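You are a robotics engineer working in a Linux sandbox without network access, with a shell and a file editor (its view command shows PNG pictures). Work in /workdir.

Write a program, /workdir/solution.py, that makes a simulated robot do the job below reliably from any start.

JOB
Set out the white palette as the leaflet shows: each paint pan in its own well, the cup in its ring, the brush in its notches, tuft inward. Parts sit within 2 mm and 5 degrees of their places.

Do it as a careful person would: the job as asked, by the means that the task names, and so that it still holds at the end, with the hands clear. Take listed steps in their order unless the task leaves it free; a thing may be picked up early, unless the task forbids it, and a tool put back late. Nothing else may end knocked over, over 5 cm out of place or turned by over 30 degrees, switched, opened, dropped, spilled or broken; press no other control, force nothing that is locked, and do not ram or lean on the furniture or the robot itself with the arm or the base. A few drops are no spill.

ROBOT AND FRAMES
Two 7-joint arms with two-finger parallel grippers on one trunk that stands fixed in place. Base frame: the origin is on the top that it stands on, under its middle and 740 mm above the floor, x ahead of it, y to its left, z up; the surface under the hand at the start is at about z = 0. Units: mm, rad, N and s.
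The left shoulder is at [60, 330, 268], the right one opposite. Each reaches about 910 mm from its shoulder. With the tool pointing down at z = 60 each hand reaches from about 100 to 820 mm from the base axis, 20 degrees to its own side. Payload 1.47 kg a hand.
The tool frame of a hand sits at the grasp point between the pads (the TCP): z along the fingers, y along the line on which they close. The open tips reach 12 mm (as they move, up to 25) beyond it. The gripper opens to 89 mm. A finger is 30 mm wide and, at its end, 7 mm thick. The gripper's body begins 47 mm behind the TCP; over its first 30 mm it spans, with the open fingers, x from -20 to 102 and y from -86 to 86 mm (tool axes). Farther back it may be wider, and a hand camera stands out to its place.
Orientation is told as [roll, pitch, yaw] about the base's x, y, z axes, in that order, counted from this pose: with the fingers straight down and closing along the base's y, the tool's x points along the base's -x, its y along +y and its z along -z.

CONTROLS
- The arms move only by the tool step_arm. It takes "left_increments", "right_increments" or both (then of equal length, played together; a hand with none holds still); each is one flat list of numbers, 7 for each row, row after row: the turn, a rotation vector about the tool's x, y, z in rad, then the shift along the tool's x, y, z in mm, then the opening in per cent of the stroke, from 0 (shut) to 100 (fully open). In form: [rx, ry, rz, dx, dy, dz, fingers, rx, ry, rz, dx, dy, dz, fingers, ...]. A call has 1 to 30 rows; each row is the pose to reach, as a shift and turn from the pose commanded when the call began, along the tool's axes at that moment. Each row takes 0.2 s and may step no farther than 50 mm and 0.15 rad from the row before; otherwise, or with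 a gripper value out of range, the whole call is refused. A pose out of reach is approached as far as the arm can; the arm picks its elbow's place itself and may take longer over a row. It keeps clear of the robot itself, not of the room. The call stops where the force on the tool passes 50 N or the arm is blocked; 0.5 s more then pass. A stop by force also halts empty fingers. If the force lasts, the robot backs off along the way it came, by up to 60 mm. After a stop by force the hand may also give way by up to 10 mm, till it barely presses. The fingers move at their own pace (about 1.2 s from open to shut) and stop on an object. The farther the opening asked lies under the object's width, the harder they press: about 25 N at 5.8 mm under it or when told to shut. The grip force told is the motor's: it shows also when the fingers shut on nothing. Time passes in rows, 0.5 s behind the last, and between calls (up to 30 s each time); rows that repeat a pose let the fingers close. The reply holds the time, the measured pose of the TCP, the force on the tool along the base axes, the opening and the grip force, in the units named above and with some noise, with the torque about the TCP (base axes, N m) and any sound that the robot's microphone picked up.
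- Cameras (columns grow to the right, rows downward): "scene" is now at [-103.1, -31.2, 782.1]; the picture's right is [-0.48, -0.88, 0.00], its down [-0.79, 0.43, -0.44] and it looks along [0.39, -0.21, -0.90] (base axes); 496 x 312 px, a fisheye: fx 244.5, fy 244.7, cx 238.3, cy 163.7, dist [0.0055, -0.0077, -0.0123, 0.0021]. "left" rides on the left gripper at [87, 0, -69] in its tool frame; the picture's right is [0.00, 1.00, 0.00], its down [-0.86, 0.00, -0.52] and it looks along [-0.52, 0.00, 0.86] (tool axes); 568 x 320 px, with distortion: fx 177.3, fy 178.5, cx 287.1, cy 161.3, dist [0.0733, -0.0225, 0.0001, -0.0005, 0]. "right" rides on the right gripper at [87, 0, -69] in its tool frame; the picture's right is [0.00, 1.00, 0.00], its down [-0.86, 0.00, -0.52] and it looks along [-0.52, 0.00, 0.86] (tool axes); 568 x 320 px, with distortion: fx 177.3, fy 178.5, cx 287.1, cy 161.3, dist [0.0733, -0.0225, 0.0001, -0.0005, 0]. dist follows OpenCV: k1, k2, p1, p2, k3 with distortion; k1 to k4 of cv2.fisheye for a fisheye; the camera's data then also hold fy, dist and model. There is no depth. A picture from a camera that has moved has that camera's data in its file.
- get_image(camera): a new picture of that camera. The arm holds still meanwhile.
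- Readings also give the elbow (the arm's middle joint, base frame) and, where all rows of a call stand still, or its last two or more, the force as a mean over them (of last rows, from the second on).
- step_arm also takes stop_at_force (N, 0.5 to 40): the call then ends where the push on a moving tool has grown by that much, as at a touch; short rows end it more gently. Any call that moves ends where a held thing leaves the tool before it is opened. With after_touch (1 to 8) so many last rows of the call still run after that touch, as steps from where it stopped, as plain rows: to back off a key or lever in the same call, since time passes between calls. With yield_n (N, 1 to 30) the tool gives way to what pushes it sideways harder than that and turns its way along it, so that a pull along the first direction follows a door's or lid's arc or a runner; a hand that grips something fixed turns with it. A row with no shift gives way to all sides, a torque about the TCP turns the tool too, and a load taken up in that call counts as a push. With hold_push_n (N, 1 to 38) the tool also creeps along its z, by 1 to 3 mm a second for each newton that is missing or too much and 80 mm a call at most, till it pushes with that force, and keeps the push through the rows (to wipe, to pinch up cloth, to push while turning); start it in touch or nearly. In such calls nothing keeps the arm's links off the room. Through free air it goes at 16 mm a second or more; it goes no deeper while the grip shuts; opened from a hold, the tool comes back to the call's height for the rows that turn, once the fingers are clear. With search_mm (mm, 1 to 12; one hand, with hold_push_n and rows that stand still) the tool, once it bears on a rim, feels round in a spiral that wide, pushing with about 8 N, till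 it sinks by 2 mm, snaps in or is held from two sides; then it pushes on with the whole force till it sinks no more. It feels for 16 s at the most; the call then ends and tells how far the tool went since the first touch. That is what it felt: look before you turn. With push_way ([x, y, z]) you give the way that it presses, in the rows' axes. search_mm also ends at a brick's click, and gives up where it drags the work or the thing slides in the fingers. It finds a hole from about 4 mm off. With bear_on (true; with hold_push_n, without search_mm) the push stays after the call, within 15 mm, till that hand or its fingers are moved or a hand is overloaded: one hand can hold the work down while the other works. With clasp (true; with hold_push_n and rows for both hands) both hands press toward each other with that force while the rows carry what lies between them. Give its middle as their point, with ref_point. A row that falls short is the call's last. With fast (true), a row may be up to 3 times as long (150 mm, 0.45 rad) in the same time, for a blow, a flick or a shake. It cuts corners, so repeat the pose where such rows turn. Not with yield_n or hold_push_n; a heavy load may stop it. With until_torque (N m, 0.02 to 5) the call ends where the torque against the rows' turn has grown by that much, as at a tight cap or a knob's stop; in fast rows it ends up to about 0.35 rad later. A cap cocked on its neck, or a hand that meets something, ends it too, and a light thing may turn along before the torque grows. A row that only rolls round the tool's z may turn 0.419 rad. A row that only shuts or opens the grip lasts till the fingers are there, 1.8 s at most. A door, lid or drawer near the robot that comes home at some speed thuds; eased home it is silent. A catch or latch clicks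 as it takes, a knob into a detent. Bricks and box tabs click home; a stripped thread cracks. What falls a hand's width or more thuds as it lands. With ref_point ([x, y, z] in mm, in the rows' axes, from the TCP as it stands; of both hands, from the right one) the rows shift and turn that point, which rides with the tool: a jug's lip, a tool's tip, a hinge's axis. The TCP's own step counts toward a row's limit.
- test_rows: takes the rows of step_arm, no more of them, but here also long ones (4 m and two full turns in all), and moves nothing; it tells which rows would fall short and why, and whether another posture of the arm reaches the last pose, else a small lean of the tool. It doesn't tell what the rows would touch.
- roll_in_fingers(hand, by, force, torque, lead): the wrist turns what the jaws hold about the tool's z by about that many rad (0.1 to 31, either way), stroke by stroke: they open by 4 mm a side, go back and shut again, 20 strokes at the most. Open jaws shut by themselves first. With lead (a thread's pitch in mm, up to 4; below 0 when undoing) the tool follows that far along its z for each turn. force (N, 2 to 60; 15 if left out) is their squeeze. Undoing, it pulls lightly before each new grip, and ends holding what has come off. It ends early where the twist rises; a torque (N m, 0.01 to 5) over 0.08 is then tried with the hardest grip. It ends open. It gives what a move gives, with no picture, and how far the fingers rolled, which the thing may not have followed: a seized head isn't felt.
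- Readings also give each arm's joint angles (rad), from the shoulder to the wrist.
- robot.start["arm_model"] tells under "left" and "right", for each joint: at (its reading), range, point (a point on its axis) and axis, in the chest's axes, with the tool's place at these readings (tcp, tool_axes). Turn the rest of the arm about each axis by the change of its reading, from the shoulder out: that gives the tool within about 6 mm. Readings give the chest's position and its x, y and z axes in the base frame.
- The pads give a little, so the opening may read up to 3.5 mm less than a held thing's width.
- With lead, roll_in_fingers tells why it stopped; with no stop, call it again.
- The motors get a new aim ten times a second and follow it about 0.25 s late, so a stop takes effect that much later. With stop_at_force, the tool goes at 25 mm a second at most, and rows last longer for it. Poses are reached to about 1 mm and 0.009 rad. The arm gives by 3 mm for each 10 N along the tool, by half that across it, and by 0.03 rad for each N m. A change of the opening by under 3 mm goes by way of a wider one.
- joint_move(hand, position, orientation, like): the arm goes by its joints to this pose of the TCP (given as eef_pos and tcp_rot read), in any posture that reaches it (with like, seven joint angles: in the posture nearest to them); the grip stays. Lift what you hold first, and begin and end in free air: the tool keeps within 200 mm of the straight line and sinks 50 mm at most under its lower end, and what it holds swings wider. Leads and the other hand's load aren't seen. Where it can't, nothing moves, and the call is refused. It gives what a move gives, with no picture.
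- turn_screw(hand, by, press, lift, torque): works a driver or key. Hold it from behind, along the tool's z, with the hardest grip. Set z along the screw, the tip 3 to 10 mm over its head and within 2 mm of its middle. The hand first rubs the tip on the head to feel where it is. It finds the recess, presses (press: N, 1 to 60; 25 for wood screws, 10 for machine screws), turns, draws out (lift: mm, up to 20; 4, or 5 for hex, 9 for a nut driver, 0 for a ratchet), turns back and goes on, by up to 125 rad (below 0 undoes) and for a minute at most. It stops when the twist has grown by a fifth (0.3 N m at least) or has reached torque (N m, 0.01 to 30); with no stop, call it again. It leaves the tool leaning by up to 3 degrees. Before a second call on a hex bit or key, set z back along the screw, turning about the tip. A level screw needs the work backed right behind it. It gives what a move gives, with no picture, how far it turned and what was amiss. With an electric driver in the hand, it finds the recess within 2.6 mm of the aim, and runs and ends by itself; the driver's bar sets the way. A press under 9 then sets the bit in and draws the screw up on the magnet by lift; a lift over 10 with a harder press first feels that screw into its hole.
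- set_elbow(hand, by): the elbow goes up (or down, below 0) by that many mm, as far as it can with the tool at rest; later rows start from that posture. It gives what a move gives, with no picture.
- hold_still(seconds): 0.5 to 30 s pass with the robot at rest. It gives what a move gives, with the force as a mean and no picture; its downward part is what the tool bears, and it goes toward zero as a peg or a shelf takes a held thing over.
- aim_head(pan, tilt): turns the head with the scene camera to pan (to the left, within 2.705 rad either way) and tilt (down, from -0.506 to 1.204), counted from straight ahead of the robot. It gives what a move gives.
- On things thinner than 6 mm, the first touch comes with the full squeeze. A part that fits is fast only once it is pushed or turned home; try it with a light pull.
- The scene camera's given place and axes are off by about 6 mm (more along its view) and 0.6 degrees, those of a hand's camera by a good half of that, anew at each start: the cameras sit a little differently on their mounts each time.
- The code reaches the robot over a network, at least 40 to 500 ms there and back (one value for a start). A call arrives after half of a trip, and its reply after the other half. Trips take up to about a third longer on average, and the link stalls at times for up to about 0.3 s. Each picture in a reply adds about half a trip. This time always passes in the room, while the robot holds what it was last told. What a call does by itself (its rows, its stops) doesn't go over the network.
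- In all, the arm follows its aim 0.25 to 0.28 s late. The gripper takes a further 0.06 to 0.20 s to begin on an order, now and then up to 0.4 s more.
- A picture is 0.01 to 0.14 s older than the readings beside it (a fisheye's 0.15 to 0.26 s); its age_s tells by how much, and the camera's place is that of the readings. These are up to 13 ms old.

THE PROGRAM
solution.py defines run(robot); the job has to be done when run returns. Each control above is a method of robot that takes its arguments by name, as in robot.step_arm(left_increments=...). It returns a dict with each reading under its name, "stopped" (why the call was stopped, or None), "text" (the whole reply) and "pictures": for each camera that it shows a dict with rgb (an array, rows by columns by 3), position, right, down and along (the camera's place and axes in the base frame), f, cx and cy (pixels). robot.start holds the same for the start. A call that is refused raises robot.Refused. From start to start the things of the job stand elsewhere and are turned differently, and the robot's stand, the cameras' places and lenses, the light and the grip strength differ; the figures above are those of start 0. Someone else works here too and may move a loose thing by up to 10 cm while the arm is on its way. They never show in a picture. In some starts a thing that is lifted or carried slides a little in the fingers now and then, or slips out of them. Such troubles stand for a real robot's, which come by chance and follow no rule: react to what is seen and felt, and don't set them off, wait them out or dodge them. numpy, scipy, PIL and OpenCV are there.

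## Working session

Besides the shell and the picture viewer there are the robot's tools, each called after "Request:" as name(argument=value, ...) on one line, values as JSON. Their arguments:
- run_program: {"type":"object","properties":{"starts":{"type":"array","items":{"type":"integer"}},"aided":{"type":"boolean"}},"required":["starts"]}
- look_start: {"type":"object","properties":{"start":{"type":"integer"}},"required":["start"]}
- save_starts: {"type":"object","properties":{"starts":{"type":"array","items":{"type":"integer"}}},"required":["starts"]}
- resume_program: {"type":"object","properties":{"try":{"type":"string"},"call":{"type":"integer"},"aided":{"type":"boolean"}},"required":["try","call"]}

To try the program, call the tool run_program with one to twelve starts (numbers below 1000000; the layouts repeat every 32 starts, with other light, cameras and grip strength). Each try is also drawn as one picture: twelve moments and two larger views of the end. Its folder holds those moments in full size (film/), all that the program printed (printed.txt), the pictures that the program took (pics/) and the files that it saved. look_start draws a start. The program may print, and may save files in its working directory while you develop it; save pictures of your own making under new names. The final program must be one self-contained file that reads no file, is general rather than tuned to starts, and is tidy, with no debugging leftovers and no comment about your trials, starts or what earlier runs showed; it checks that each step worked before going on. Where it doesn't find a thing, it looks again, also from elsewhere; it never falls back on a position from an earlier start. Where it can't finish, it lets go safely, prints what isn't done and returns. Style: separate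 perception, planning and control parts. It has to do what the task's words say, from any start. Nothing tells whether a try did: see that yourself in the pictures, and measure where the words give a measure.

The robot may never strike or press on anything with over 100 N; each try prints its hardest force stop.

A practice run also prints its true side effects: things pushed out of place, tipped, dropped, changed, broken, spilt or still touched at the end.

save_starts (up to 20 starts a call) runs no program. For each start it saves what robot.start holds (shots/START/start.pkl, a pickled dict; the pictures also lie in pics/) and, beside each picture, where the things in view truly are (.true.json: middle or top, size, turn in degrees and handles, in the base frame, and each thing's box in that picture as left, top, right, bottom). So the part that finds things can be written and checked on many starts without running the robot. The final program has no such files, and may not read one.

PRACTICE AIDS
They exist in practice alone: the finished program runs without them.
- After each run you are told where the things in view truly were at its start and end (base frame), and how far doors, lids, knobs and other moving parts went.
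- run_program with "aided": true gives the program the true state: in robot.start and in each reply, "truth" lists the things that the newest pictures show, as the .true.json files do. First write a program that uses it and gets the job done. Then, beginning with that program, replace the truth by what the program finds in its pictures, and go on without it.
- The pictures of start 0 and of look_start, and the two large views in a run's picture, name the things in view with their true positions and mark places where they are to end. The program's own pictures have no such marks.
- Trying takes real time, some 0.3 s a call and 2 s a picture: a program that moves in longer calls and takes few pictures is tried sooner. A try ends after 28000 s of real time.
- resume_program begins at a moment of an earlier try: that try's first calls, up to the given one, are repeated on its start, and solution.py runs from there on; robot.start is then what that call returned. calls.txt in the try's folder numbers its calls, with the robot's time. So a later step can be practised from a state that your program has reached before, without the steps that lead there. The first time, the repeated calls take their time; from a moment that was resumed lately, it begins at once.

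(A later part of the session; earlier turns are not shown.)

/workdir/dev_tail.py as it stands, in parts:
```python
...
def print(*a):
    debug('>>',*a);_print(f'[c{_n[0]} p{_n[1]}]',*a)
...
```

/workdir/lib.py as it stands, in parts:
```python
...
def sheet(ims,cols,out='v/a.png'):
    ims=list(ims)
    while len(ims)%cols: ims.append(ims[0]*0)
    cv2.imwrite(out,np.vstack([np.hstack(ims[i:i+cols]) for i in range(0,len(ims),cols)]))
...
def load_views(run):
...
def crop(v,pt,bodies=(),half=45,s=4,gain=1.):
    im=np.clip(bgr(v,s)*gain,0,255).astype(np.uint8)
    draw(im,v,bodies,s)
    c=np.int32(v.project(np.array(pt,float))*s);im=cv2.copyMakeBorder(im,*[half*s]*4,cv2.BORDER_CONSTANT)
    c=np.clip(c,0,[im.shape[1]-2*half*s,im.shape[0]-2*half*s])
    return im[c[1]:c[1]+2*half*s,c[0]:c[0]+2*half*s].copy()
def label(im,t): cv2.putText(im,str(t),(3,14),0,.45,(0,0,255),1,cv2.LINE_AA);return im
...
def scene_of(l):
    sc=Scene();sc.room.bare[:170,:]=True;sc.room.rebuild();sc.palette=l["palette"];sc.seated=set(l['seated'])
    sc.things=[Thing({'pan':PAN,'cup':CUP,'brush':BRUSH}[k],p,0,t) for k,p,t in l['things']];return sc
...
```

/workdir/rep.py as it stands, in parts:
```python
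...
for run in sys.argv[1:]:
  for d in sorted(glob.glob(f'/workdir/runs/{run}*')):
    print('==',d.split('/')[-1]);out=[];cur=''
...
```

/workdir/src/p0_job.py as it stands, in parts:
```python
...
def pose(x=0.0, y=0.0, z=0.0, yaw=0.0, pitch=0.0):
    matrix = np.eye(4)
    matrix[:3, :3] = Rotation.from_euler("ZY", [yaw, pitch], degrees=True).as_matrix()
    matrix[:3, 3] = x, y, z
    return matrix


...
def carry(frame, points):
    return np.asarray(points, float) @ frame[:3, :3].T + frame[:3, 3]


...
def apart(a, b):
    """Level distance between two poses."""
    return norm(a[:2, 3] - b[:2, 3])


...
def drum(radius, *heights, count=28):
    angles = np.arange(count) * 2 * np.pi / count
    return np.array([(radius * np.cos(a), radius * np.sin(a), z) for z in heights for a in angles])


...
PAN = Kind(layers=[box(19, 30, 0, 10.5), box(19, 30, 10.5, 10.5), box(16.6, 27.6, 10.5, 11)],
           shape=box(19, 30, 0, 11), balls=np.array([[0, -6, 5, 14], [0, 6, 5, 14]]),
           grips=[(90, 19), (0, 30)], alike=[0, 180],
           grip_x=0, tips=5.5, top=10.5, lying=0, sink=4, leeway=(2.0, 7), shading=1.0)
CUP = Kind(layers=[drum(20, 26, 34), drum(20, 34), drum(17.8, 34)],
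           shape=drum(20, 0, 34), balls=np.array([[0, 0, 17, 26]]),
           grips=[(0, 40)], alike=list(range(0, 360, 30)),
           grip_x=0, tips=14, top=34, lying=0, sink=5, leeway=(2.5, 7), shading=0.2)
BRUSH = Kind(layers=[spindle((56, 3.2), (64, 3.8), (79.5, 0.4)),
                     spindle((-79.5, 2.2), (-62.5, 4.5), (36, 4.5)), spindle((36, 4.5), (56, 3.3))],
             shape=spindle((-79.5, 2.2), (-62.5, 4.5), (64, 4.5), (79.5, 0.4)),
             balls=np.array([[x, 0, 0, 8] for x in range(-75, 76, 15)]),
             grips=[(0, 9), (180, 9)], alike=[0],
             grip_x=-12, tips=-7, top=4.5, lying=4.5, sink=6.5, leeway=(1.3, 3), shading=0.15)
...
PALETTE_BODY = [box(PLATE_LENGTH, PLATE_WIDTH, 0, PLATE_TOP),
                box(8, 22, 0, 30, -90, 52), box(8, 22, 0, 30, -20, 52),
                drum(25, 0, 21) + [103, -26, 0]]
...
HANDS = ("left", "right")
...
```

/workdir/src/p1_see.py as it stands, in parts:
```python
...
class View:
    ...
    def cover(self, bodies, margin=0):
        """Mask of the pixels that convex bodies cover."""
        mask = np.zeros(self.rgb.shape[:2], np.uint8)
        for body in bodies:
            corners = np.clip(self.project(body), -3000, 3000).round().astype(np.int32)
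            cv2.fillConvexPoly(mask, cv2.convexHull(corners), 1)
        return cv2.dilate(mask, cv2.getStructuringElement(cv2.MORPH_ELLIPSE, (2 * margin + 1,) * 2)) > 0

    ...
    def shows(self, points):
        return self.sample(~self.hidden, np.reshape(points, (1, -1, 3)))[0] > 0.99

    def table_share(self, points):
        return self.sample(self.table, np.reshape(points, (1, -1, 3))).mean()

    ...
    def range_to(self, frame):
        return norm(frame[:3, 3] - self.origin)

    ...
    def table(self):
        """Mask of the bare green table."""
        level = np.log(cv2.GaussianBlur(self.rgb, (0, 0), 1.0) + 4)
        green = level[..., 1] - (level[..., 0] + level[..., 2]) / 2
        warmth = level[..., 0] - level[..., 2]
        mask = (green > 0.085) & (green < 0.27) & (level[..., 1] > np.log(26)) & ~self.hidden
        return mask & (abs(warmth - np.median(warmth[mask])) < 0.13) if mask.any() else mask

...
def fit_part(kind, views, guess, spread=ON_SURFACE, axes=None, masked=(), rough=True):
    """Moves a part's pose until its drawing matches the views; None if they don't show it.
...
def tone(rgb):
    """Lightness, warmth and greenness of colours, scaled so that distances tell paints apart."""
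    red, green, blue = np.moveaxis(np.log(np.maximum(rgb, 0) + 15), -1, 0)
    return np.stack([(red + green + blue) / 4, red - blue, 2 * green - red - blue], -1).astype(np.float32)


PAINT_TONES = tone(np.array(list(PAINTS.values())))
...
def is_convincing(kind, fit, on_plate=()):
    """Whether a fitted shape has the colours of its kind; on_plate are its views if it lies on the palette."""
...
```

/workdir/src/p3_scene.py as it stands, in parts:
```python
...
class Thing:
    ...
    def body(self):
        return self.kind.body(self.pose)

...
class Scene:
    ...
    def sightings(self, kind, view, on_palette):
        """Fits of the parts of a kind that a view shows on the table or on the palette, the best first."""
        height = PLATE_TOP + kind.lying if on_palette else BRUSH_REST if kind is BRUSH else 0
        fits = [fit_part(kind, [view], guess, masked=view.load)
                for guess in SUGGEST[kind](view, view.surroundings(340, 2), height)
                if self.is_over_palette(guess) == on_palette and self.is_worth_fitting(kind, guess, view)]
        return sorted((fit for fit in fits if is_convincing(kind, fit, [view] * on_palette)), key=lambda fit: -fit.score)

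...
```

Request:
run_program(starts=[1,4,5,11], aided=true)

```text
start 1: the program ran to its end; ended at 824 s after 418 calls; force stops 0; side effects: none; picture: runs/013_start1/film.png
truly, at the start (base frame, mm): watercolour palette middle [244.0, 27.0, 15.0], turned 179.0 degrees; yellow paint pan middle [140.0, 218.0, 6.0], turned -106.0 degrees; orange paint pan middle [259.0, 162.0, 6.0], turned 179.0 degrees; red paint pan middle [249.0, -226.0, 6.0], turned 147.0 degrees; pink paint pan middle [140.0, 286.0, 6.0], turned 168.0 degrees; purple paint pan middle [289.0, -127.0, 6.0], turned 9.0 degrees; blue paint pan middle [120.0, -203.0, 6.0], turned 121.0 degrees; teal paint pan middle [371.0, -266.0, 6.0], turned 135.0 degrees; green paint pan middle [193.0, -112.0, 6.0], turned -121.0 degrees; beige paint pan middle [257.0, 366.0, 6.0], turned 159.0 degrees; brown paint pan middle [240.0, 276.0, 6.0], turned -107.0 degrees; grey paint pan middle [363.0, 250.0, 6.0], turned -151.0 degrees; black paint pan middle [436.0, -188.0, 6.0], turned -129.0 degrees; small water cup middle [322.0, 382.0, 17.0], turned -94.0 degrees; watercolour brush middle [347.0, -149.0, 15.0], turned 0.0 degrees; palette leaflet middle [555.0, 69.0, 133.0], turned -79.0 degrees
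truly, at the end (base frame, mm): watercolour palette middle [244.0, 27.0, 15.0], turned 179.0 degrees; yellow paint pan middle [356.0, 25.0, 18.0], turned -1.0 degrees; orange paint pan middle [324.0, 25.0, 18.0], turned -1.0 degrees; red paint pan middle [291.0, 26.0, 18.0], turned -1.0 degrees; pink paint pan middle [257.0, 27.0, 18.0], turned -1.0 degrees; purple paint pan middle [224.0, 27.0, 18.0], turned -1.0 degrees; blue paint pan middle [191.0, 28.0, 18.0], turned -1.0 degrees; teal paint pan middle [357.0, 75.0, 18.0], turned -1.0 degrees; green paint pan middle [324.0, 76.0, 18.0], turned -1.0 degrees; beige paint pan middle [292.0, 76.0, 18.0], turned 179.0 degrees; brown paint pan middle [259.0, 76.0, 18.0], turned 179.0 degrees; grey paint pan middle [225.0, 77.0, 18.0], turned 179.0 degrees; black paint pan middle [192.0, 77.0, 18.0], turned 179.0 degrees; small water cup middle [142.0, 55.0, 34.0], turned -125.0 degrees; watercolour brush middle [286.0, -26.0, 28.0], turned 89.0 degrees; easel mast middle [360.0, -380.0, 6.0], turned 0.0 degrees
[c83 p26] orange: the fingers did not close on it
[c145 p35] pink: joint_move was refused: it found no way there; nothing moved
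[c146 p35] pink: joint_move was refused: it found no way there; nothing moved
[c148 p35] pink: joint_move was refused: it found no way there; nothing moved
[c418 p76] The palette is set out.
[c418 p76] palette [244.8  26.3] 179.2 cpu 95 clock 824.1

start 4: the program ran to its end; ended at 787 s after 467 calls; force stops 1, the hardest at 50 N; side effects: none; picture: runs/013_start4/film.png
truly, at the start (base frame, mm): watercolour palette middle [286.0, -4.0, 15.0], turned -90.0 degrees; yellow paint pan middle [151.0, 287.0, 6.0], turned 13.0 degrees; orange paint pan middle [294.0, 170.0, 6.0], turned 68.0 degrees; red paint pan middle [420.0, 31.0, 6.0], turned 158.0 degrees; pink paint pan middle [307.0, 290.0, 6.0], turned 18.0 degrees; purple paint pan middle [300.0, -279.0, 6.0], turned -6.0 degrees; blue paint pan middle [502.0, -264.0, 6.0], turned -108.0 degrees; teal paint pan middle [109.0, -72.0, 6.0], turned 9.0 degrees; green paint pan middle [178.0, -170.0, 6.0], turned -96.0 degrees; beige paint pan middle [398.0, 199.0, 6.0], turned 125.0 degrees; brown paint pan middle [160.0, -105.0, 6.0], turned -145.0 degrees; grey paint pan middle [138.0, 29.0, 6.0], turned 47.0 degrees; black paint pan middle [232.0, -364.0, 6.0], turned -64.0 degrees; small water cup middle [68.0, 160.0, 17.0], turned 66.0 degrees; watercolour brush middle [383.0, -196.0, 15.0], turned 1.0 degrees; palette leaflet middle [554.0, 43.0, 133.0], turned -92.0 degrees
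truly, at the end (base frame, mm): watercolour palette middle [286.0, -4.0, 15.0], turned -90.0 degrees; yellow paint pan middle [285.0, 108.0, 18.0], turned -90.0 degrees; orange paint pan middle [285.0, 75.0, 18.0], turned -90.0 degrees; red paint pan middle [285.0, 42.0, 18.0], turned 90.0 degrees; pink paint pan middle [285.0, 10.0, 18.0], turned 90.0 degrees; purple paint pan middle [285.0, -23.0, 18.0], turned -90.0 degrees; blue paint pan middle [285.0, -57.0, 18.0], turned 90.0 degrees; teal paint pan middle [236.0, 109.0, 18.0], turned -90.0 degrees; green paint pan middle [235.0, 76.0, 18.0], turned -90.0 degrees; beige paint pan middle [235.0, 42.0, 18.0], turned 90.0 degrees; brown paint pan middle [235.0, 10.0, 18.0], turned -90.0 degrees; grey paint pan middle [235.0, -24.0, 18.0], turned 90.0 degrees; black paint pan middle [235.0, -56.0, 18.0], turned -90.0 degrees; small water cup middle [259.0, -107.0, 33.0], turned 117.0 degrees; watercolour brush middle [338.0, 40.0, 28.0], turned -180.0 degrees; brush rest middle [384.0, -211.0, 9.0], turned -89.0 degrees
[c77 p25] yellow: it is not where it was
[c428 p78] grey: the hand met something
[c467 p85] The palette is set out.
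[c467 p85] palette [284.4  -4.1] -90.1 cpu 91 clock 786.9

start 5: the program ran to its end; ended at 665 s after 413 calls; force stops 0; side effects: none; picture: runs/013_start5/film.png
truly, at the start (base frame, mm): watercolour palette middle [183.0, 91.0, 15.0], turned 84.0 degrees; yellow paint pan middle [370.0, 371.0, 6.0], turned 110.0 degrees; orange paint pan middle [189.0, 492.0, 6.0], turned 170.0 degrees; red paint pan middle [147.0, -265.0, 6.0], turned -23.0 degrees; pink paint pan middle [358.0, 495.0, 6.0], turned -11.0 degrees; purple paint pan middle [300.0, -291.0, 6.0], turned 162.0 degrees; blue paint pan middle [116.0, -90.0, 6.0], turned 158.0 degrees; teal paint pan middle [410.0, -135.0, 6.0], turned 98.0 degrees; green paint pan middle [174.0, -115.0, 6.0], turned -86.0 degrees; beige paint pan middle [331.0, 270.0, 6.0], turned -78.0 degrees; brown paint pan middle [348.0, 157.0, 6.0], turned -93.0 degrees; grey paint pan middle [332.0, 43.0, 6.0], turned 16.0 degrees; black paint pan middle [401.0, -257.0, 6.0], turned -101.0 degrees; small water cup middle [38.0, 205.0, 17.0], turned 21.0 degrees; watercolour brush middle [343.0, -81.0, 15.0], turned -12.0 degrees; palette leaflet middle [567.0, 148.0, 133.0], turned -87.0 degrees
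truly, at the end (base frame, mm): watercolour palette middle [183.0, 91.0, 15.0], turned 84.0 degrees; yellow paint pan middle [170.0, -20.0, 18.0], turned 84.0 degrees; orange paint pan middle [174.0, 13.0, 18.0], turned 84.0 degrees; red paint pan middle [177.0, 46.0, 18.0], turned -96.0 degrees; pink paint pan middle [181.0, 79.0, 18.0], turned 84.0 degrees; purple paint pan middle [184.0, 111.0, 18.0], turned -96.0 degrees; blue paint pan middle [188.0, 143.0, 18.0], turned -96.0 degrees; teal paint pan middle [220.0, -25.0, 18.0], turned 84.0 degrees; green paint pan middle [223.0, 7.0, 18.0], turned -96.0 degrees; beige paint pan middle [227.0, 40.0, 18.0], turned -96.0 degrees; brown paint pan middle [231.0, 72.0, 18.0], turned -96.0 degrees; grey paint pan middle [234.0, 106.0, 18.0], turned 84.0 degrees; black paint pan middle [238.0, 139.0, 18.0], turned 84.0 degrees; small water cup middle [220.0, 190.0, 33.0], turned 105.0 degrees; watercolour brush middle [125.0, 53.0, 28.0], turned -6.0 degrees; easel mast middle [360.0, -380.0, 6.0], turned 0.0 degrees
[c413 p79] The palette is set out.
[c413 p79] palette [182.3  90.7] 84.1 cpu 83 clock 665.2

start 11: the program ran to its end; ended at 1093 s after 619 calls; force stops 0; side effects: none; picture: runs/013_start11/film.png
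truly, at the start (base frame, mm): watercolour palette middle [325.0, 483.0, 15.0], turned 93.0 degrees; yellow paint pan middle [155.0, 781.0, 6.0], turned 89.0 degrees; orange paint pan middle [104.0, 580.0, 6.0], turned -18.0 degrees; red paint pan middle [144.0, 142.0, 6.0], turned -27.0 degrees; pink paint pan middle [225.0, 787.0, 6.0], turned -174.0 degrees; purple paint pan middle [198.0, 356.0, 6.0], turned 10.0 degrees; blue paint pan middle [295.0, 244.0, 6.0], turned -91.0 degrees; teal paint pan middle [174.0, 525.0, 6.0], turned -27.0 degrees; green paint pan middle [124.0, 416.0, 6.0], turned -106.0 degrees; beige paint pan middle [166.0, 596.0, 6.0], turned -173.0 degrees; brown paint pan middle [122.0, 649.0, 6.0], turned 135.0 degrees; grey paint pan middle [411.0, 731.0, 6.0], turned -87.0 degrees; black paint pan middle [179.0, 217.0, 6.0], turned -104.0 degrees; small water cup middle [370.0, 674.0, 17.0], turned -136.0 degrees; watercolour brush middle [377.0, 191.0, 15.0], turned -3.0 degrees; easel mast middle [360.0, 20.0, 6.0], turned 0.0 degrees
truly, at the end (base frame, mm): watercolour palette middle [325.0, 483.0, 15.0], turned 93.0 degrees; yellow paint pan middle [330.0, 372.0, 18.0], turned -88.0 degrees; orange paint pan middle [329.0, 404.0, 18.0], turned 93.0 degrees; red paint pan middle [327.0, 437.0, 18.0], turned -87.0 degrees; pink paint pan middle [326.0, 470.0, 18.0], turned -87.0 degrees; purple paint pan middle [325.0, 503.0, 18.0], turned 92.0 degrees; blue paint pan middle [323.0, 536.0, 18.0], turned -87.0 degrees; teal paint pan middle [380.0, 374.0, 18.0], turned 93.0 degrees; green paint pan middle [379.0, 407.0, 18.0], turned -88.0 degrees; beige paint pan middle [377.0, 440.0, 18.0], turned -87.0 degrees; brown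 paint pan middle [376.0, 472.0, 18.0], turned 92.0 degrees; grey paint pan middle [374.0, 506.0, 18.0], turned -87.0 degrees; black paint pan middle [372.0, 538.0, 18.0], turned 92.0 degrees; small water cup middle [347.0, 588.0, 33.0], turned 46.0 degrees; watercolour brush middle [275.0, 438.0, 28.0], turned 3.0 degrees; easel leaflet middle [559.0, -349.0, 133.0], turned -92.0 degrees
[c231 p46] green: it left the fingers
[c238 p47] green: joint_move was refused: it found no way there; nothing moved
[c249 p48] green: the fingers did not close on it
[c338 p72] green: it was not found
[c395 p80] grey: it left the fingers
[c396 p80] grey: it cannot be reached where it seems to be
[c396 p80] grey: it cannot be reached where it seems to be
[c400 p81] grey: it is no longer there
[c408 p82] grey: it is no longer there
[c414 p83] grey: it is no longer there
[c427 p84] grey: the fingers did not close on it
[c517 p101] green: the fingers met something
[c525 p102] green: the fingers met something
[c545 p105] grey: it cannot be reached where it seems to be
[c561 p110] grey: it is no longer there
[c619 p127] The palette is set out.
[c619 p127] palette [324.8 483. ] 92.6 cpu 175 clock 1092.7
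```

```bash
cd /workdir; ls runs/013_start4; python rep.py 013_start4 | cut -c1-200 | tail -12; grep -n -B6 -A4 -i "force" runs/013_start4/moves.txt | grep -v "stop_at\|grew\|grown" | cut -c1-230 | grep -B7 -A4 "50 N\|passed" | head -30
```

```text
calls.txt
debug.txt
film
film.png
moves.txt
pics
printed.txt
solution.py
views.pkl
== 013_start4
c52 p22 survey ['right', 'left'] [285.1  -3.4] -89.83978694232634   14 []
59-[c84 p26] t170.1 step_arm left [300.0, 426.3, 29.1] w18.7 F[0.1, 0.3, -0.4] q[-0.379, -0.232, -0.003, 2.993, -0.003, 0.38, -1.702] dq0.00  
60-[c85 p26] t171.5 step_arm left [300.6, 425.4, 85.3] w18.7 F[-0.8, 1.4, -0.2] q[-0.37, -0.489, -0.009, 2.957, -0.007, 0.677, -1.695] dq0.00  
61-[c86 p26] t173.0 joint_move left [341.1, 272.7, 92.3] w18.7 F[0.1, -0.5, 0.4] q[0.222, -0.389, -0.021, 2.859, -0.019, 0.674, -2.012] dq0.02  
62-[c87 p26] t174.5 joint_move left [285.6, 107.8, 96.8] w18.7 F[0.3, -0.4, -0.8] q[0.773, -0.286, 0.005, 2.758, -0.002, 0.672, -2.358] dq0.01  
63-[c90 p27] t177.5 step_arm left [284.0, 108.4, 48.1] w18.7 F[-0.5, -0.3, -1.2] q[0.777, -0.129, 0.002, 2.801, 0.01, 0.466, -2.372] dq0.00  
64-[c91 p27] t178.5 step_arm left [284.8, 108.4, 48.1] w18.7 F[0.0, -0.4, -0.1] q[0.773, -0.122, 0.007, 2.794, -0.003, 0.475, -2.353] dq0.00  
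65:[c92 p27] t180.7 step_arm left [286.2, 108.6, 44.2] w18.7 F[-0.1, -0.8, 0.8] q[0.771, -0.105, 0.003, 2.793, -0.003, 0.457, -2.356] dq0.00 stopped in row 8 (left hand): the force on the tool changed by as much as was asked; the 
66:[c93 p27] t181.9 step_arm left [286.1, 108.9, 41.0] w18.7 F[0.1, -0.1, 2.0] q[0.771, -0.096, 0.003, 2.796, -0.002, 0.442, -2.361] dq0.00 stopped in row 3 (left hand): the force on the tool passed its limit at 50 N (the readings
67-[c94 p27] t182.7 step_arm left [285.2, 107.8, 43.3] w18.7 F[0.5, 0.0, 0.2] q[0.773, -0.105, 0.007, 2.796, -0.003, 0.45, -2.354] dq0.00  
68-[c95 p27] t184.1 step_arm left [285.2, 107.7, 43.3] w25.0 F[-0.1, -0.2, 0.0] q[0.773, -0.105, 0.007, 2.796, -0.003, 0.45, -2.354] dq0.00  
69-[c96 p27] t185.9 step_arm left [286.5, 109.9, 98.4] w25.0 F[-0.2, 0.7, 0.0] q[0.77, -0.297, 0.003, 2.761, -0.002, 0.677, -2.363] dq0.00  
70-[c98 p28] t188.7 step_arm right [360.5, -330.0, 370.0] w43.6 F[0.6, -0.1, -0.3] q[-0.003, -0.59, 0.002, 2.166, 0.003, 1.562, -0.003] dq0.00  Traceback (most recent call last):
  File "/workdir/rep.py", line 8, in <module>
    m=re.match(r'TAKE (\w+) \[(.*?)\] (\S+) (\w+) w (\d+) lean (\d+) cost (\S+) (\S+) things (\d+)',t);out.append(cur);cur=f"{c} {m[1]} {[round(float(x)) for x in m[2].split()]} {m[4][0]} w{m[5]} l{m[6]}"
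                                                                                                                                  ~^^^
TypeError: 'NoneType' object is not subscriptable
```

```bash
cd /workdir; python rep.py 013_start11 | cut -c1-180 | sed -n '9,60p'; python rep.py 013_start1/ | cut -c1-180 | head -12
```

```text
== calls.txtTraceback (most recent call last):
  File "/workdir/rep.py", line 8, in <module>
    m=re.match(r'TAKE (\w+) \[(.*?)\] (\S+) (\w+) w (\d+) lean (\d+) cost (\S+) (\S+) things (\d+)',t);out.append(cur);cur=f"{c} {m[1]} {[round(float(x)) for x in m[2].split()]} {m[4][0]} w{m[5]} l{m[6]}"
                                                                                                                                  ~^^^
TypeError: 'NoneType' object is not subscriptable
Traceback (most recent call last):
  File "/workdir/rep.py", line 5, in <module>
    for l in open(d+'/debug.txt'):
             ~~~~^^^^^^^^^^^^^^^^
NotADirectoryError: [Errno 20] Not a directory: '/workdir/runs/013_start1/calls.txt/debug.txt'
```

```bash
cd /workdir; sed -i 's/w (\\d+) lean/w (\\S+) lean/; s/w{m\[5\]}/w{float(m[5]):.0f}/; s#runs/{run}\*#runs/{run}#' rep.py; python rep.py 013_start4 | cut -c1-200 | grep -v "| [-0-9.,]* FIT([-0-9.,]*)$"; grep "^\[c93 " runs/013_start4/moves.txt | cut -c150-; grep "^\[c9[23] " runs/013_start4/debug.txt; sed -n '92,94p' runs/013_start4/calls.txt | cut -c1-300; grep "^\[c42[3-9] " runs/013_start4/moves.txt | cut -c1-90,160-260
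```

```text
== 013_start4
c52 p22 survey ['right', 'left'] [285.1  -3.4] -89.83978694232634   14 []
c52 p22 yellow [150, 287, 0] r w31 l55
c69 p24 yellow [300, 422, 0] l w19 l0
c77 p25 >> yellow: it is not where it was
c77 p25 yellow [299, 426, 0] l w19 l0 | 1.1,0.1,3.1
c93 p27 STOP step_arm left [286.1, 108.9, 41.0] stopped in row 3 (left hand): the force on the tool passed its limit at 50 N (the readings>1.,0.4,-0.1 FIT(0.5,,-0.3,,0.)
c97 p28 orange [292, 170, 0] r w30 l0 | -0.4,1.1,3.9>0.8,-0.4,0. FIT(0.6,,-0.2,,0.)
c119 p31 red [419, 30, 0] r w30 l0 | 0.1,0.5,1.4>-0.6,0.9,1.5 FIT(0.4,,-0.3,,0.)
c140 p34 pink [305, 289, 0] r w30 l0 | -0.2,-0.,3.>0.2,0.4,-0.1 FIT(-0.5,,-0.,,,0.)
c162 p37 purple [299, -277, 0] l w30 l0 | -0.5,0.9,3.9>1.3,-0.,0.1 FIT(-0.3,,-0.1,,0.)
c188 p40 blue [501, -262, 0] r w30 l0 | -0.7,0.8,2.1>-0.3,0.8,-0.4 FIT(0.4,,-0.1,,0.)
c231 p46 green [178, -169, 0] l w30 l0 | 0.2,0.,3.>-0.1,0.1,-0.1 FIT(-0.5,,-0.1,,0.)
c277 p52 brown [159, -104, 0] l w30 l0 | 0.8,0.3,3.1>0.1,0.2,-0.1 FIT(-0.5,,-0.2,,0.)
c299 p55 grey [138, 28, 0] l w30 l0 | -0.7,0.3,2.8>-0.9,-0.,-0.3 FIT(0.7,,0.4,,0.)
c366 p64 brush [382, -196, 15] l w9 l0 | -0.1,0.7,0. FIT(-0.3,,-0.2,,0.) yel(0.2,,-0.2,,-0.5) ora(0.7,,-0.2,,-0.8) red(0.6,,-0.2,,-0.9) pin(0.1,,-0.2,,-0.5) pur(-0.2,,0.1,,-1.1) blu(0.1,,0.3,,0.1) tea
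c415 p76 grey [236, -24, 14] l w30 l0 |
c428 p78 STOP step_arm left [234.4, -22.5, 48.8] stopped in row 2 (left hand): the force on the tool changed by as much as was asked; the c
c428 p78 >> grey: the hand met something
c435 p79 grey [139, -21, 0] r w30 l0 | -0.8,-0.1,3.8>-0.1,0.8,-0.2 FIT(0.2,,0.2,,0.) yel(0.2,,-0.2,,-0.4) ora(0.6,,-0.3,,-0.8) red(0.6,,-0.2,,-0.9) pin(0.1,,-0.3,,-0.6) pur(-0.2,,0.1,,-1.1) blu(0.2,,0
c467 p85 >> The palette is set out.
c467 p85 >> palette [284.4  -4.1] -90.1 cpu 91 clock 786.9
ow 3 (left hand): the force on the tool passed its limit at 50 N (the readings are from after the stop); the commanded pose is now the measured one 
[c92 p27] lower [1.1 0.1 3.1]
[c93 p27] STOP step_arm left [286.1, 108.9, 41.0] stopped in row 3 (left hand): the force on the tool passed its limit at 50 N (the readings are from after the stop); the
[c93 p27] press [0.1, -0.1, 2.0] stopped in row 3 (left hand): the force on the tool passed its limit at 50 N (the readings are from after the stop); the commanded pose is now the measured one
92 180.7 s step_arm
93 181.9 s step_arm
94 182.7 s step_arm
[c423 p77] t714.3 step_arm left [235.1, -24.8, 99.5] w30.3 F[0.0, -0.1, 0.2] q[1.049, -0.0
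[c424 p77] t715.2 joint_move left [235.6, -23.4, 97.2] w30.3 F[0.3, 0.6, -0.8] q[1.049, -0
[c427 p78] t718.2 step_arm left [234.3, -22.6, 52.0] w30.3 F[-0.7, 1.4, -0.4] q[1.044, 0.0
[c428 p78] t719.3 step_arm left [234.4, -22.5, 48.8] w30.3 F[0.1, 0.0, 0.0] q[1.045, 0.096hand): the force on the tool changed by as much as was asked; the commanded pose now lies on the row'
[c429 p78] t720.9 step_arm left [234.8, -23.0, 90.6] w30.3 F[-0.3, 0.2, 0.4] q[1.038, -0.0
```

```bash
cd /workdir; python rep.py 013_start11 | cut -c1-150 | sed -n '9,52p'; python rep.py 013_start1 | cut -c1-150 | grep -v "| [-0-9.,]* FIT([-0-9.,]*)$"
```

```text
c180 p39 teal [175, 526, 0] l w30 l0 | -0.7,-0.2,2.4>-0.6,-0.6,-0.1 FIT(-0.1,,0.3,,0.)
c204 p43 green [124, 416, 0] l w19 l45
c222 p45 green [260, 140, 0] l w30 l0
c231 p46 >> green: it left the fingers
c232 p46 STOP joint_move left [351.5, 253.1, 92.5] stopped (left hand): the held thing left the tool; the commanded pose is now the measure
c234 p47 green [354, 247, 0] r w31 l45
c238 p47 REFUSED joint_move it found no way there; nothing moved
c238 p47 >> green: joint_move was refused: it found no way there; nothing moved
c238 p47 green [354, 247, 0] r w35 l55
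c248 p48 STOP step_arm right [336.5, 243.9, 30.6] stopped in row 3 (right hand): the held thing left the tool; the commanded pose is now th
c249 p48 >> green: the fingers did not close on it
c338 p72 >> green: it was not found
c338 p72 beige [164, 596, 0] l w19 l0 | 0.2,0.4,2.4>0.3,0.2,-0. FIT(0.1,,-1.7,,0.)
c361 p75 brown [122, 650, 0] l w30 l0 | 0.3,-0.2,0. FIT(-0.3,,0.2,,0.)
c381 p78 grey [410, 730, 0] l w30 l0
c395 p80 STOP step_arm left [373.4, 506.0, 51.7] stopped in row 6 (left hand): the force on the tool changed by as much as was asked; the c
c395 p80 >> grey: it left the fingers
c396 p80 >> grey: it cannot be reached where it seems to be
c396 p80 >> grey: it cannot be reached where it seems to be
c396 p80 grey [-71, 938, 0] l w19 l0
c400 p81 >> grey: it is no longer there
c400 p81 grey [472, -210, 0] l w19 l0
c408 p82 >> grey: it is no longer there
c408 p82 grey [479, -252, 0] l w30 l55
c414 p83 >> grey: it is no longer there
c414 p83 grey [-80, 876, 0] l w30 l45
c427 p84 >> grey: the fingers did not close on it
c428 p84 black [179, 216, 0] l w30 l25 | 0.,-0.1,0. FIT(-0.3,,0.4,,0.)
c451 p87 cup [370, 676, 0] l w40 l0 | 0.8,-0.8,0.2 FIT(0.6,,-0.1,,0.)
c470 p90 brush [377, 190, 15] l w9 l0 | 0.8,0.1,0.8>0.2,-0.1,-0.4 FIT(0.2,,0.7,,0.) yel(0.6,,0.,,,1.4) ora(-0.1,,0.1,,0.3) red(-0.1,,0.,,,-0.1) pin(-0
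c511 p100 green [368, 244, 0] l w30 l0
c517 p101 STOP step_arm left [368.6, 242.6, 40.3] stopped in row 3 (left hand): the force on the tool changed by as much as was asked; the c
c517 p101 >> green: the fingers met something
c518 p101 green [368, 243, 0] l w30 l0
c525 p102 STOP step_arm left [369.1, 243.8, 39.1] stopped in row 4 (left hand): the force on the tool changed by as much as was asked; the c
c525 p102 >> green: the fingers met something
c526 p102 green [369, 244, 0] l w19 l0 | 0.3,0.2,0.2 FIT(0.7,,0.1,,0.)
c545 p105 >> grey: it cannot be reached where it seems to be
c558 p109 grey [376, 214, 0] l w30 l0
c561 p110 >> grey: it is no longer there gre(0.5,,-0.5,,-2.4)
c573 p115 grey [374, 506, 10] l w30 l0 | 0.2,-0.6,1.1>0.8,-0.4,-2.6 FIT(-0.,,,-0.2,,0.) yel(0.8,,-0.1,,1.8) ora(0.6,,-0.2,,1.) red(0.,,,-0.2,,0.5) pin
c619 p127 >> The palette is set out.
c619 p127 >> palette [324.8 483. ] 92.6 cpu 175 clock 1092.7
== 013_start1
c54 p22 survey ['left', 'right'] [244.9  26.3] 179.2465103933649   15 []
c54 p22 yellow [140, 217, 0] r w19 l12 | -0.7,0.2,3.2>-0.9,-0.,-0. FIT(0.1,,1.,,,0.)
c75 p25 orange [259, 162, 0] r w30 l0
c83 p26 >> orange: the fingers did not close on it
c132 p34 pink [140, 285, 0] r w34 l55
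c145 p35 REFUSED joint_move it found no way there; nothing moved
c145 p35 >> pink: joint_move was refused: it found no way there; nothing moved
c146 p35 REFUSED joint_move it found no way there; nothing moved
c146 p35 >> pink: joint_move was refused: it found no way there; nothing moved
c148 p35 REFUSED joint_move it found no way there; nothing moved
c148 p35 >> pink: joint_move was refused: it found no way there; nothing moved
c241 p48 green [192, -111, 0] l w30 l0 | -1.2,0.,3.6>-1.1,0.4,3.4 | 0.3,0.2,2.5>1.2,-0.9,-0.4 FIT(0.4,,-0.5,,0.)
c356 p64 cup [322, 382, 0] l w40 l0 | 0.1,-0.7,1.1>0.5,-0.8,0.6 FIT(0.8,,-1.4,,0.)
c379 p67 brush [347, -150, 15] l w9 l0 | 0.1,0.,0.2 FIT(0.8,,0.2,,0.) yel(0.2,,0.,,,0.4) ora(-0.1,,0.1,,0.1) red(-0.1,,-0.4,,-0.1) pin(0.9,,-0.1,,0.5)
c418 p76 >> The palette is set out.
c418 p76 >> palette [244.8  26.3] 179.2 cpu 95 clock 824.1
```

```bash
cd /workdir; cat > t18.py <<'E'
from lib import *
# false sightings on the table, by truth
ims=[]
for run in sys.argv[1:]:
    L=load_views(run);T={}
    seen=[]
    for i,l in enumerate(L):
        for t in l.get('truth') or []: T[t['name']]=t
        if i+1>=len(L) or l['cam']=='scene': continue
        for k,p,tones in L[i+1]['things']:
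            if any(apart(p,q)<18 for q in seen): continue
            if min([apart(p,pose(*t['centre'])) for n,t in T.items() if any(w in n for w in('pan','cup','colour brush'))]+[99])<12: continue
            seen.append(p);kind={'pan':PAN,'cup':CUP,'brush':BRUSH}[k]
            vs=[m['v'] for m in L[:i+1] if m['cam']!='scene' and m['v'].shows(kind.body(p)).all()][-12:]
            fs=[(v,fit_part(kind,[v],p)) for v in vs[::-1]];fs=[(v,f) for v,f in fs if is_convincing(kind,f)][:1] or fs[:1]
            for v,f in fs:
                if f is None: continue
                ims.append(label(crop(v,p[:3,3],[kind.body(p)],half=33,s=3),f'{len(ims)} {k} {p[0,3]:.0f},{p[1,3]:.0f}'))
                print(len(ims)-1,run[4:],i,k,round(v.range_to(p)),round(f.score,2),f.colours.round().astype(int).tolist(),'tab',[round(float(v.table_share(carry(p,drum(r,0)))),2) for r in(26,40)])
sheet(ims,7)
E
python t18.py 013_start11 013_start1 013_start4 013_start5 011_start2 011_start4 011_start5 011_start1
```

```text
0 start11 20 pan 509 0.97 [[88, 110, 100], [225, 201, 197], [163, 159, 152]] tab [0.39, 0.32]
1 start11 20 pan 313 0.91 [[86, 107, 97], [104, 117, 108], [57, 66, 61]] tab [0.65, 0.72]
2 start11 33 pan 209 0.94 [[81, 105, 96], [105, 116, 107], [51, 60, 55]] tab [0.73, 0.67]
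3 start11 50 pan 522 0.97 [[64, 63, 62], [86, 98, 95], [57, 58, 55]] tab [0.21, 0.27]
4 start11 57 pan 441 0.83 [[194, 163, 120], [173, 165, 134], [190, 161, 118]] tab [0.59, 0.88]
5 start11 58 pan 392 0.85 [[143, 148, 150], [175, 182, 184], [130, 134, 136]] tab [0.42, 0.5]
6 start11 62 pan 344 0.63 [[181, 178, 172], [242, 249, 257], [138, 131, 121]] tab [0.2, 0.32]
7 start11 66 pan 365 0.86 [[126, 100, 81], [108, 94, 82], [129, 106, 85]] tab [0.06, 0.29]
8 start11 67 pan 331 0.87 [[199, 207, 203], [201, 199, 197], [158, 162, 155]] tab [0.26, 0.33]
9 start11 67 pan 315 0.77 [[137, 123, 100], [193, 201, 199], [132, 124, 107]] tab [0.0, 0.22]
10 start11 71 cup 716 0.64 [[74, 90, 116], [-13, 11, 50], [144, 159, 182]] tab [0.29, 0.39]
11 start11 71 pan 927 0.72 [[136, 112, 89], [141, 123, 102], [164, 135, 106]] tab [0.0, 0.21]
12 start11 80 pan 157 0.69 [[121, 99, 80], [131, 118, 101], [123, 102, 84]] tab [0.36, 0.39]
13 start11 81 pan 333 0.92 [[208, 156, 103], [196, 190, 163], [138, 116, 85]] tab [0.76, 0.85]
14 start11 107 pan 442 0.92 [[82, 58, 33], [210, 186, 148], [191, 159, 120]] tab [0.48, 0.41]
15 start11 108 pan 266 0.6 [[73, 87, 81], [226, 228, 234], [143, 146, 146]] tab [0.75, 0.86]
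16 start11 110 pan 495 0.73 [[118, 94, 64], [160, 145, 116], [173, 145, 108]] tab [0.67, 0.65]
17 start1 21 pan 455 0.91 [[210, 206, 204], [128, 131, 125], [205, 201, 198]] tab [0.31, 0.39]
18 start1 22 pan 460 0.75 [[65, 74, 71], [181, 177, 186], [188, 189, 194]] tab [0.48, 0.55]
19 start4 42 pan 314 0.79 [[49, 54, 51], [67, 77, 72], [78, 80, 80]] tab [0.51, 0.61]
20 start5 21 pan 263 0.72 [[40, 42, 41], [55, 58, 67], [47, 50, 59]] tab [0.29, 0.46]
21 start5 46 pan 363 0.86 [[156, 158, 165], [150, 154, 157], [117, 119, 123]] tab [0.48, 0.55]
22 start2 18 pan 504 0.91 [[87, 111, 101], [224, 199, 194], [161, 158, 154]] tab [0.5, 0.48]
23 start2 18 pan 642 0.95 [[73, 78, 76], [79, 83, 83], [76, 81, 80]] tab [0.23, 0.39]
24 start2 28 pan 433 0.82 [[75, 48, 21], [269, 241, 202], [176, 142, 105]] tab [0.64, 0.75]
25 start2 33 pan 484 0.84 [[205, 209, 213], [342, 347, 362], [103, 105, 104]] tab [0.0, 0.25]
26 start2 39 pan 404 0.67 [[212, 216, 220], [290, 296, 305], [143, 145, 147]] tab [0.0, 0.0]
27 start2 40 pan 453 0.91 [[131, 117, 100], [130, 109, 91], [128, 108, 88]] tab [0.31, 0.34]
28 start2 49 cup 382 0.76 [[145, 150, 175], [-63, -6, 74], [109, 113, 120]] tab [0.56, 0.64]
29 start2 62 pan 419 0.73 [[189, 194, 202], [221, 228, 237], [159, 164, 172]] tab [0.0, 0.36]
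30 start2 99 pan 352 0.84 [[129, 128, 135], [220, 229, 237], [158, 160, 168]] tab [0.36, 0.46]
31 start2 122 pan 529 0.66 [[194, 194, 193], [215, 224, 231], [165, 161, 154]] tab [0.39, 0.41]
32 start2 124 cup 491 0.63 [[153, 169, 207], [-196, -164, -121], [205, 218, 237]] tab [0.18, 0.32]
33 start2 135 pan 522 0.79 [[191, 181, 181], [213, 203, 201], [174, 166, 165]] tab [0.39, 0.4]
34 start2 147 pan 440 0.82 [[199, 205, 213], [155, 161, 166], [119, 122, 126]] tab [0.32, 0.46]
35 start2 166 pan 339 0.79 [[47, 55, 50], [251, 242, 244], [156, 156, 154]] tab [0.46, 0.46]
36 start4 71 pan 327 0.9 [[133, 135, 134], [303, 300, 308], [135, 135, 136]] tab [0.25, 0.36]
37 start4 74 pan 390 0.84 [[178, 209, 221], [287, 274, 272], [127, 132, 133]] tab [0.0, 0.25]
38 start5 21 pan 393 0.87 [[107, 123, 119], [145, 125, 117], [138, 114, 96]] tab [0.32, 0.32]
39 start5 21 pan 264 0.72 [[48, 50, 53], [47, 49, 58], [47, 50, 60]] tab [0.29, 0.43]
40 start5 28 pan 298 0.9 [[73, 79, 73], [135, 130, 125], [93, 91, 86]] tab [0.57, 0.46]
41 start5 34 pan 487 0.75 [[232, 234, 247], [191, 197, 207], [140, 140, 144]] tab [0.18, 0.39]
42 start5 55 pan 243 0.83 [[133, 106, 86], [114, 96, 85], [122, 96, 77]] tab [0.25, 0.32]
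43 start1 21 pan 422 0.75 [[110, 93, 67], [147, 132, 106], [188, 159, 121]] tab [0.69, 0.86]
44 start1 21 pan 455 0.91 [[212, 206, 204], [141, 141, 136], [207, 200, 198]] tab [0.31, 0.39]
45 start1 27 pan 319 0.98 [[88, 91, 92], [88, 91, 92], [89, 91, 92]] tab [0.32, 0.5]
```

View /workdir/v/a.png

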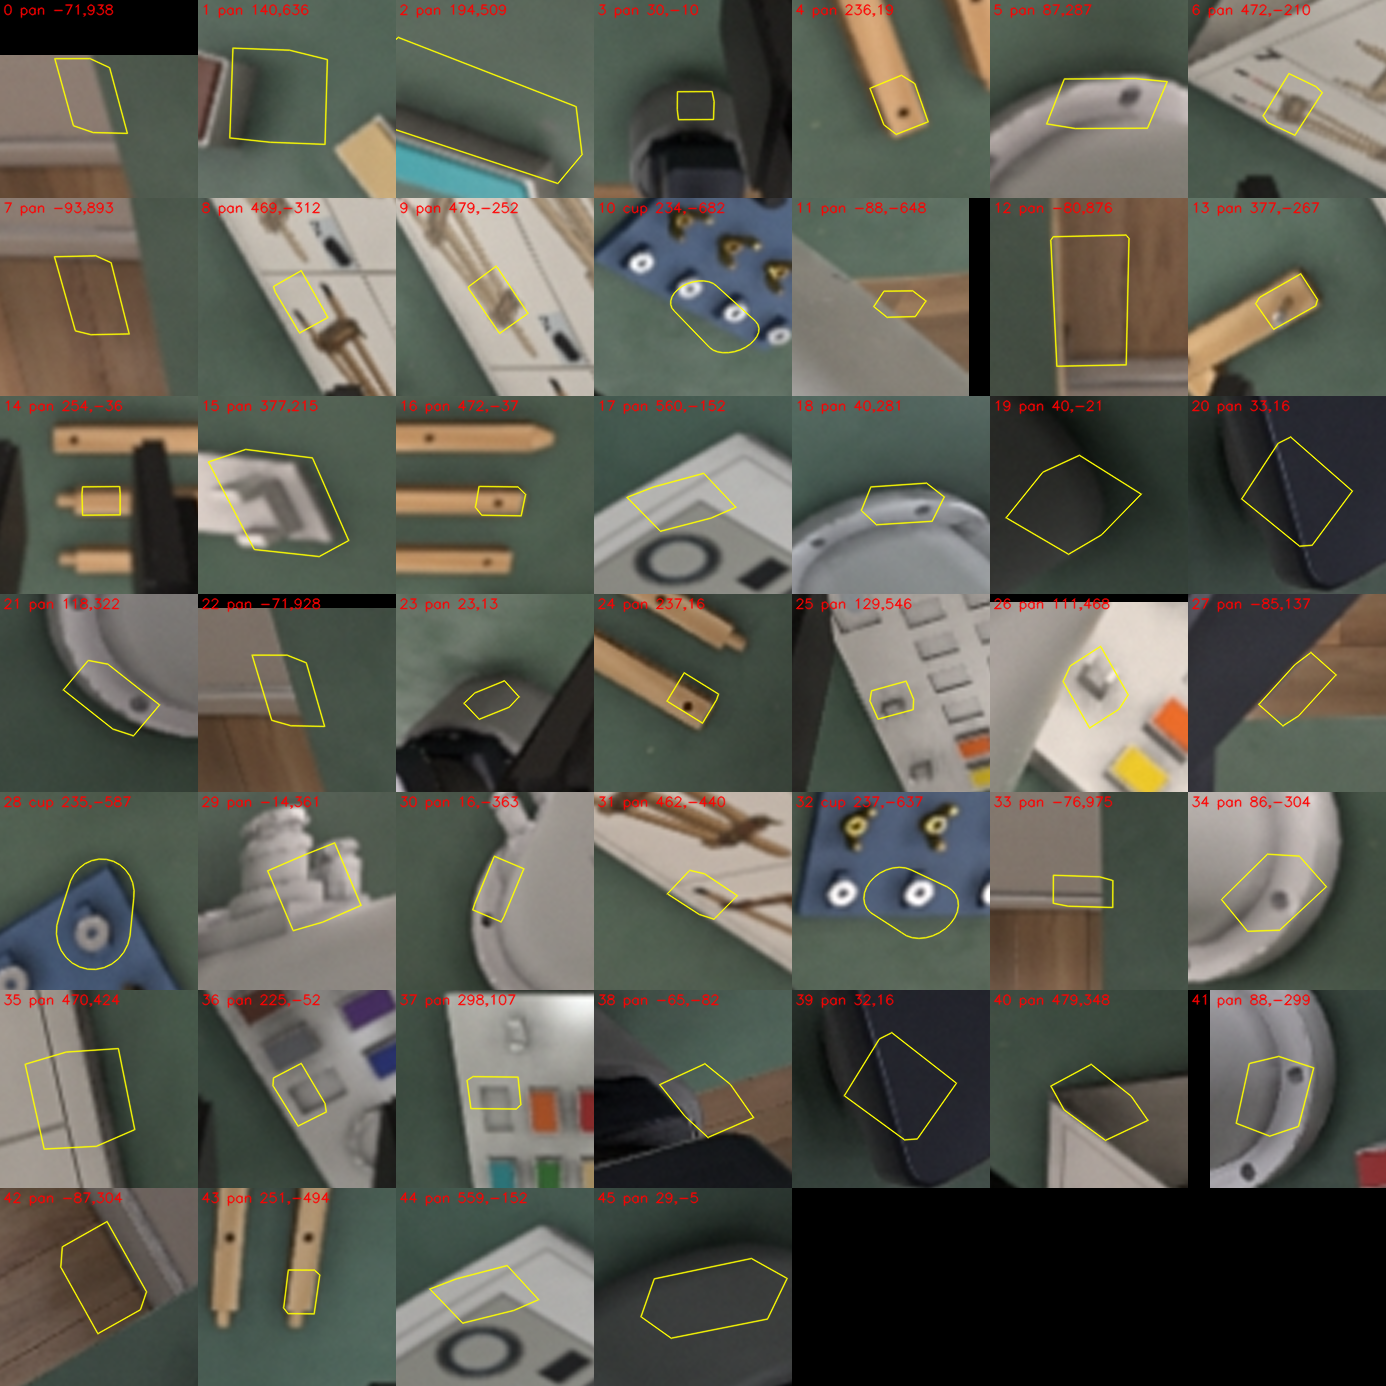

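```bash
cd /workdir; cat > t19.py <<'E'
from lib import *
out=[]
for run in sys.argv[2:]:
    L=load_views(run);first=next(i for i,l in enumerate(L) if l['things']);lens={h:[l for l in L if l['cam']==h][-1]['lens'] for h in HANDS}
    T={}
    for i,l in enumerate(L):
        for t in l.get('truth') or []: T[t['name']]=t
        if l['cam']=='scene' or i<4 or (i>first and i%3 and 'start11' not in run): continue
        v=l['v'];v.lens=lens[l['cam']];m=L[max(i,first)];sc=scene_of(m);sc.room.tall[:]=False;sc.room.back=660;sc.room.left=1100
        for kind,word in((PAN,'pan'),(CUP,'cup')):
          for f in sc.sightings(kind,v,False):
            d,n=min((apart(f.pose,pose(*t['centre'])),n) for n,t in list(T.items())+[('x pan cup',dict(centre=[9e3,0,0]))] if word in n)
            b=kind.body(f.pose);r=v.range_to(f.pose);px=max(1,round(177*3/r))
            ring=v.cover([b],2+2*px)&~v.cover([b],1+px)&~v.hidden&~v.cover(v.load+[carry(sc.palette,PALETTE_BODY[0])],2)
            out.append(dict(run=run,i=i,kind=word,d=d,n=n,r=r,score=f.score,col=f.colours,ring=v.table[ring].mean(),xy=f.pose[:2,3],pose=f.pose))
pickle.dump(out,open(sys.argv[1],'wb'))
E
python t19.py s1.pkl 013_start11 013_start1 & python t19.py s2.pkl 013_start4 013_start5 011_start2; wait; cat > t20.py <<'E'
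from lib import *
D=pickle.load(open('s1.pkl','rb'))+pickle.load(open('s2.pkl','rb'))
for k in('pan','cup'):
  T=[d for d in D if d['d']<8 and d['kind']==k];F=[d for d in D if d['d']>14 and d['kind']==k];print(k,len(T),len(F))
  feats=dict(ring=lambda d:d['ring'],score=lambda d:d['score'],rimmin=lambda d:d['col'][1].min(),neutral=lambda d:np.ptp(d['col'][1])/d['col'][1].max(),ratio=lambda d:d['col'][1].min()/d['col'][2].min(),dist=lambda d:norm(PAINT_TONES-tone(d['col'][2]),axis=1).min(),inmin=lambda d:tone(d['col'][2])[1])
  for n,f in feats.items(): print(n,np.percentile([f(d) for d in T],[0,1,5,25,50,95,99]),'|',np.percentile([f(d) for d in F],[0,25,50,75,90,100]))
  for d in F:
    if d['ring']>.6: print(d['run'][4:],d['i'],round(d['d']),round(d['r']),d['xy'].round(),round(d['score'],2),round(d['ring'],2),d['col'][1:].round().astype(int).tolist())
E
python t20.py
```

```text
pan 616 49
ring [0.34 0.69 0.96 1.   1.   1.   1.  ] | [0.   0.   0.32 0.59 0.77 1.  ]
score [0.64 0.69 0.78 0.88 0.93 0.98 0.99] | [0.62 0.74 0.87 0.91 0.94 0.96]
rimmin [ 80.73 105.57 134.33 158.72 177.52 210.03 226.18] | [ 72.16 110.75 178.25 209.47 253.7  350.53]
neutral [0.   0.01 0.02 0.04 0.06 0.12 0.19] | [0.01 0.05 0.07 0.11 0.25 0.29]
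ratio [0.87 1.04 1.3  1.83 2.83 4.15 5.05] | [0.85 1.31 1.52 1.96 2.79 6.86]
dist [0.01 0.02 0.03 0.07 0.13 0.32 0.45] | [0.06 0.15 0.19 0.29 0.32 0.35]
inmin [-1.25 -1.12 -1.   -0.33 -0.02  1.17  1.36] | [-0.07 -0.    0.04  0.32  0.42  0.59]
start11 33 26 209 [194. 509.] 0.94 0.65 [[105, 116, 107], [51, 59, 55]]
start11 57 206 475 [236.  19.] 0.87 0.66 [[284, 258, 207], [163, 136, 99]]
start11 58 115 527 [ 87. 287.] 0.88 0.65 [[277, 281, 293], [106, 107, 113]]
start11 60 22 460 [141. 638.] 0.78 0.64 [[99, 108, 102], [61, 72, 67]]
start11 98 29 252 [374. 215.] 0.68 0.73 [[214, 219, 223], [155, 157, 158]]
start11 107 415 442 [254. -36.] 0.92 0.78 [[210, 186, 148], [191, 159, 120]]
start11 108 160 496 [377. 215.] 0.92 0.91 [[253, 259, 264], [130, 132, 132]]
start11 110 421 412 [472. -37.] 0.91 1.0 [[153, 142, 116], [178, 148, 111]]
start11 122 151 393 [377. 223.] 0.68 0.78 [[166, 172, 174], [135, 139, 140]]
start4 42 86 300 [ 40. -21.] 0.87 0.77 [[192, 178, 200], [52, 58, 53]]
start5 21 134 262 [33. 16.] 0.89 0.65 [[98, 106, 102], [68, 71, 70]]
start2 78 112 404 [237.  17.] 0.87 0.8 [[297, 269, 223], [179, 144, 103]]
cup 57 6
ring [0.25 0.33 0.43 1.   1.   1.   1.  ] | [0.34 0.34 0.39 0.44 0.44 0.44]
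score [0.73 0.74 0.81 0.88 0.91 0.94 0.95] | [0.74 0.75 0.76 0.76 0.76 0.76]
rimmin [ 76.98  90.98 104.9  116.41 135.61 158.76 170.61] | [-72.59 -72.14 -51.76 -31.24 -30.7  -30.22]
neutral [0.25 0.25 0.29 0.33 0.35 0.47 0.52] | [1.29 1.3  1.69 2.07 2.07 2.08]
ratio [0.46 0.81 1.11 1.29 1.53 2.55 2.64] | [-0.64 -0.64 -0.47 -0.3  -0.29 -0.29]
dist [0.08 0.1  0.13 0.16 0.2  0.27 0.28] | [0.11 0.11 0.13 0.16 0.16 0.16]
inmin [-0.2  -0.19 -0.18 -0.12 -0.07 -0.03 -0.02] | [-0.1 -0.1 -0.1 -0.1 -0.1 -0.1]
```

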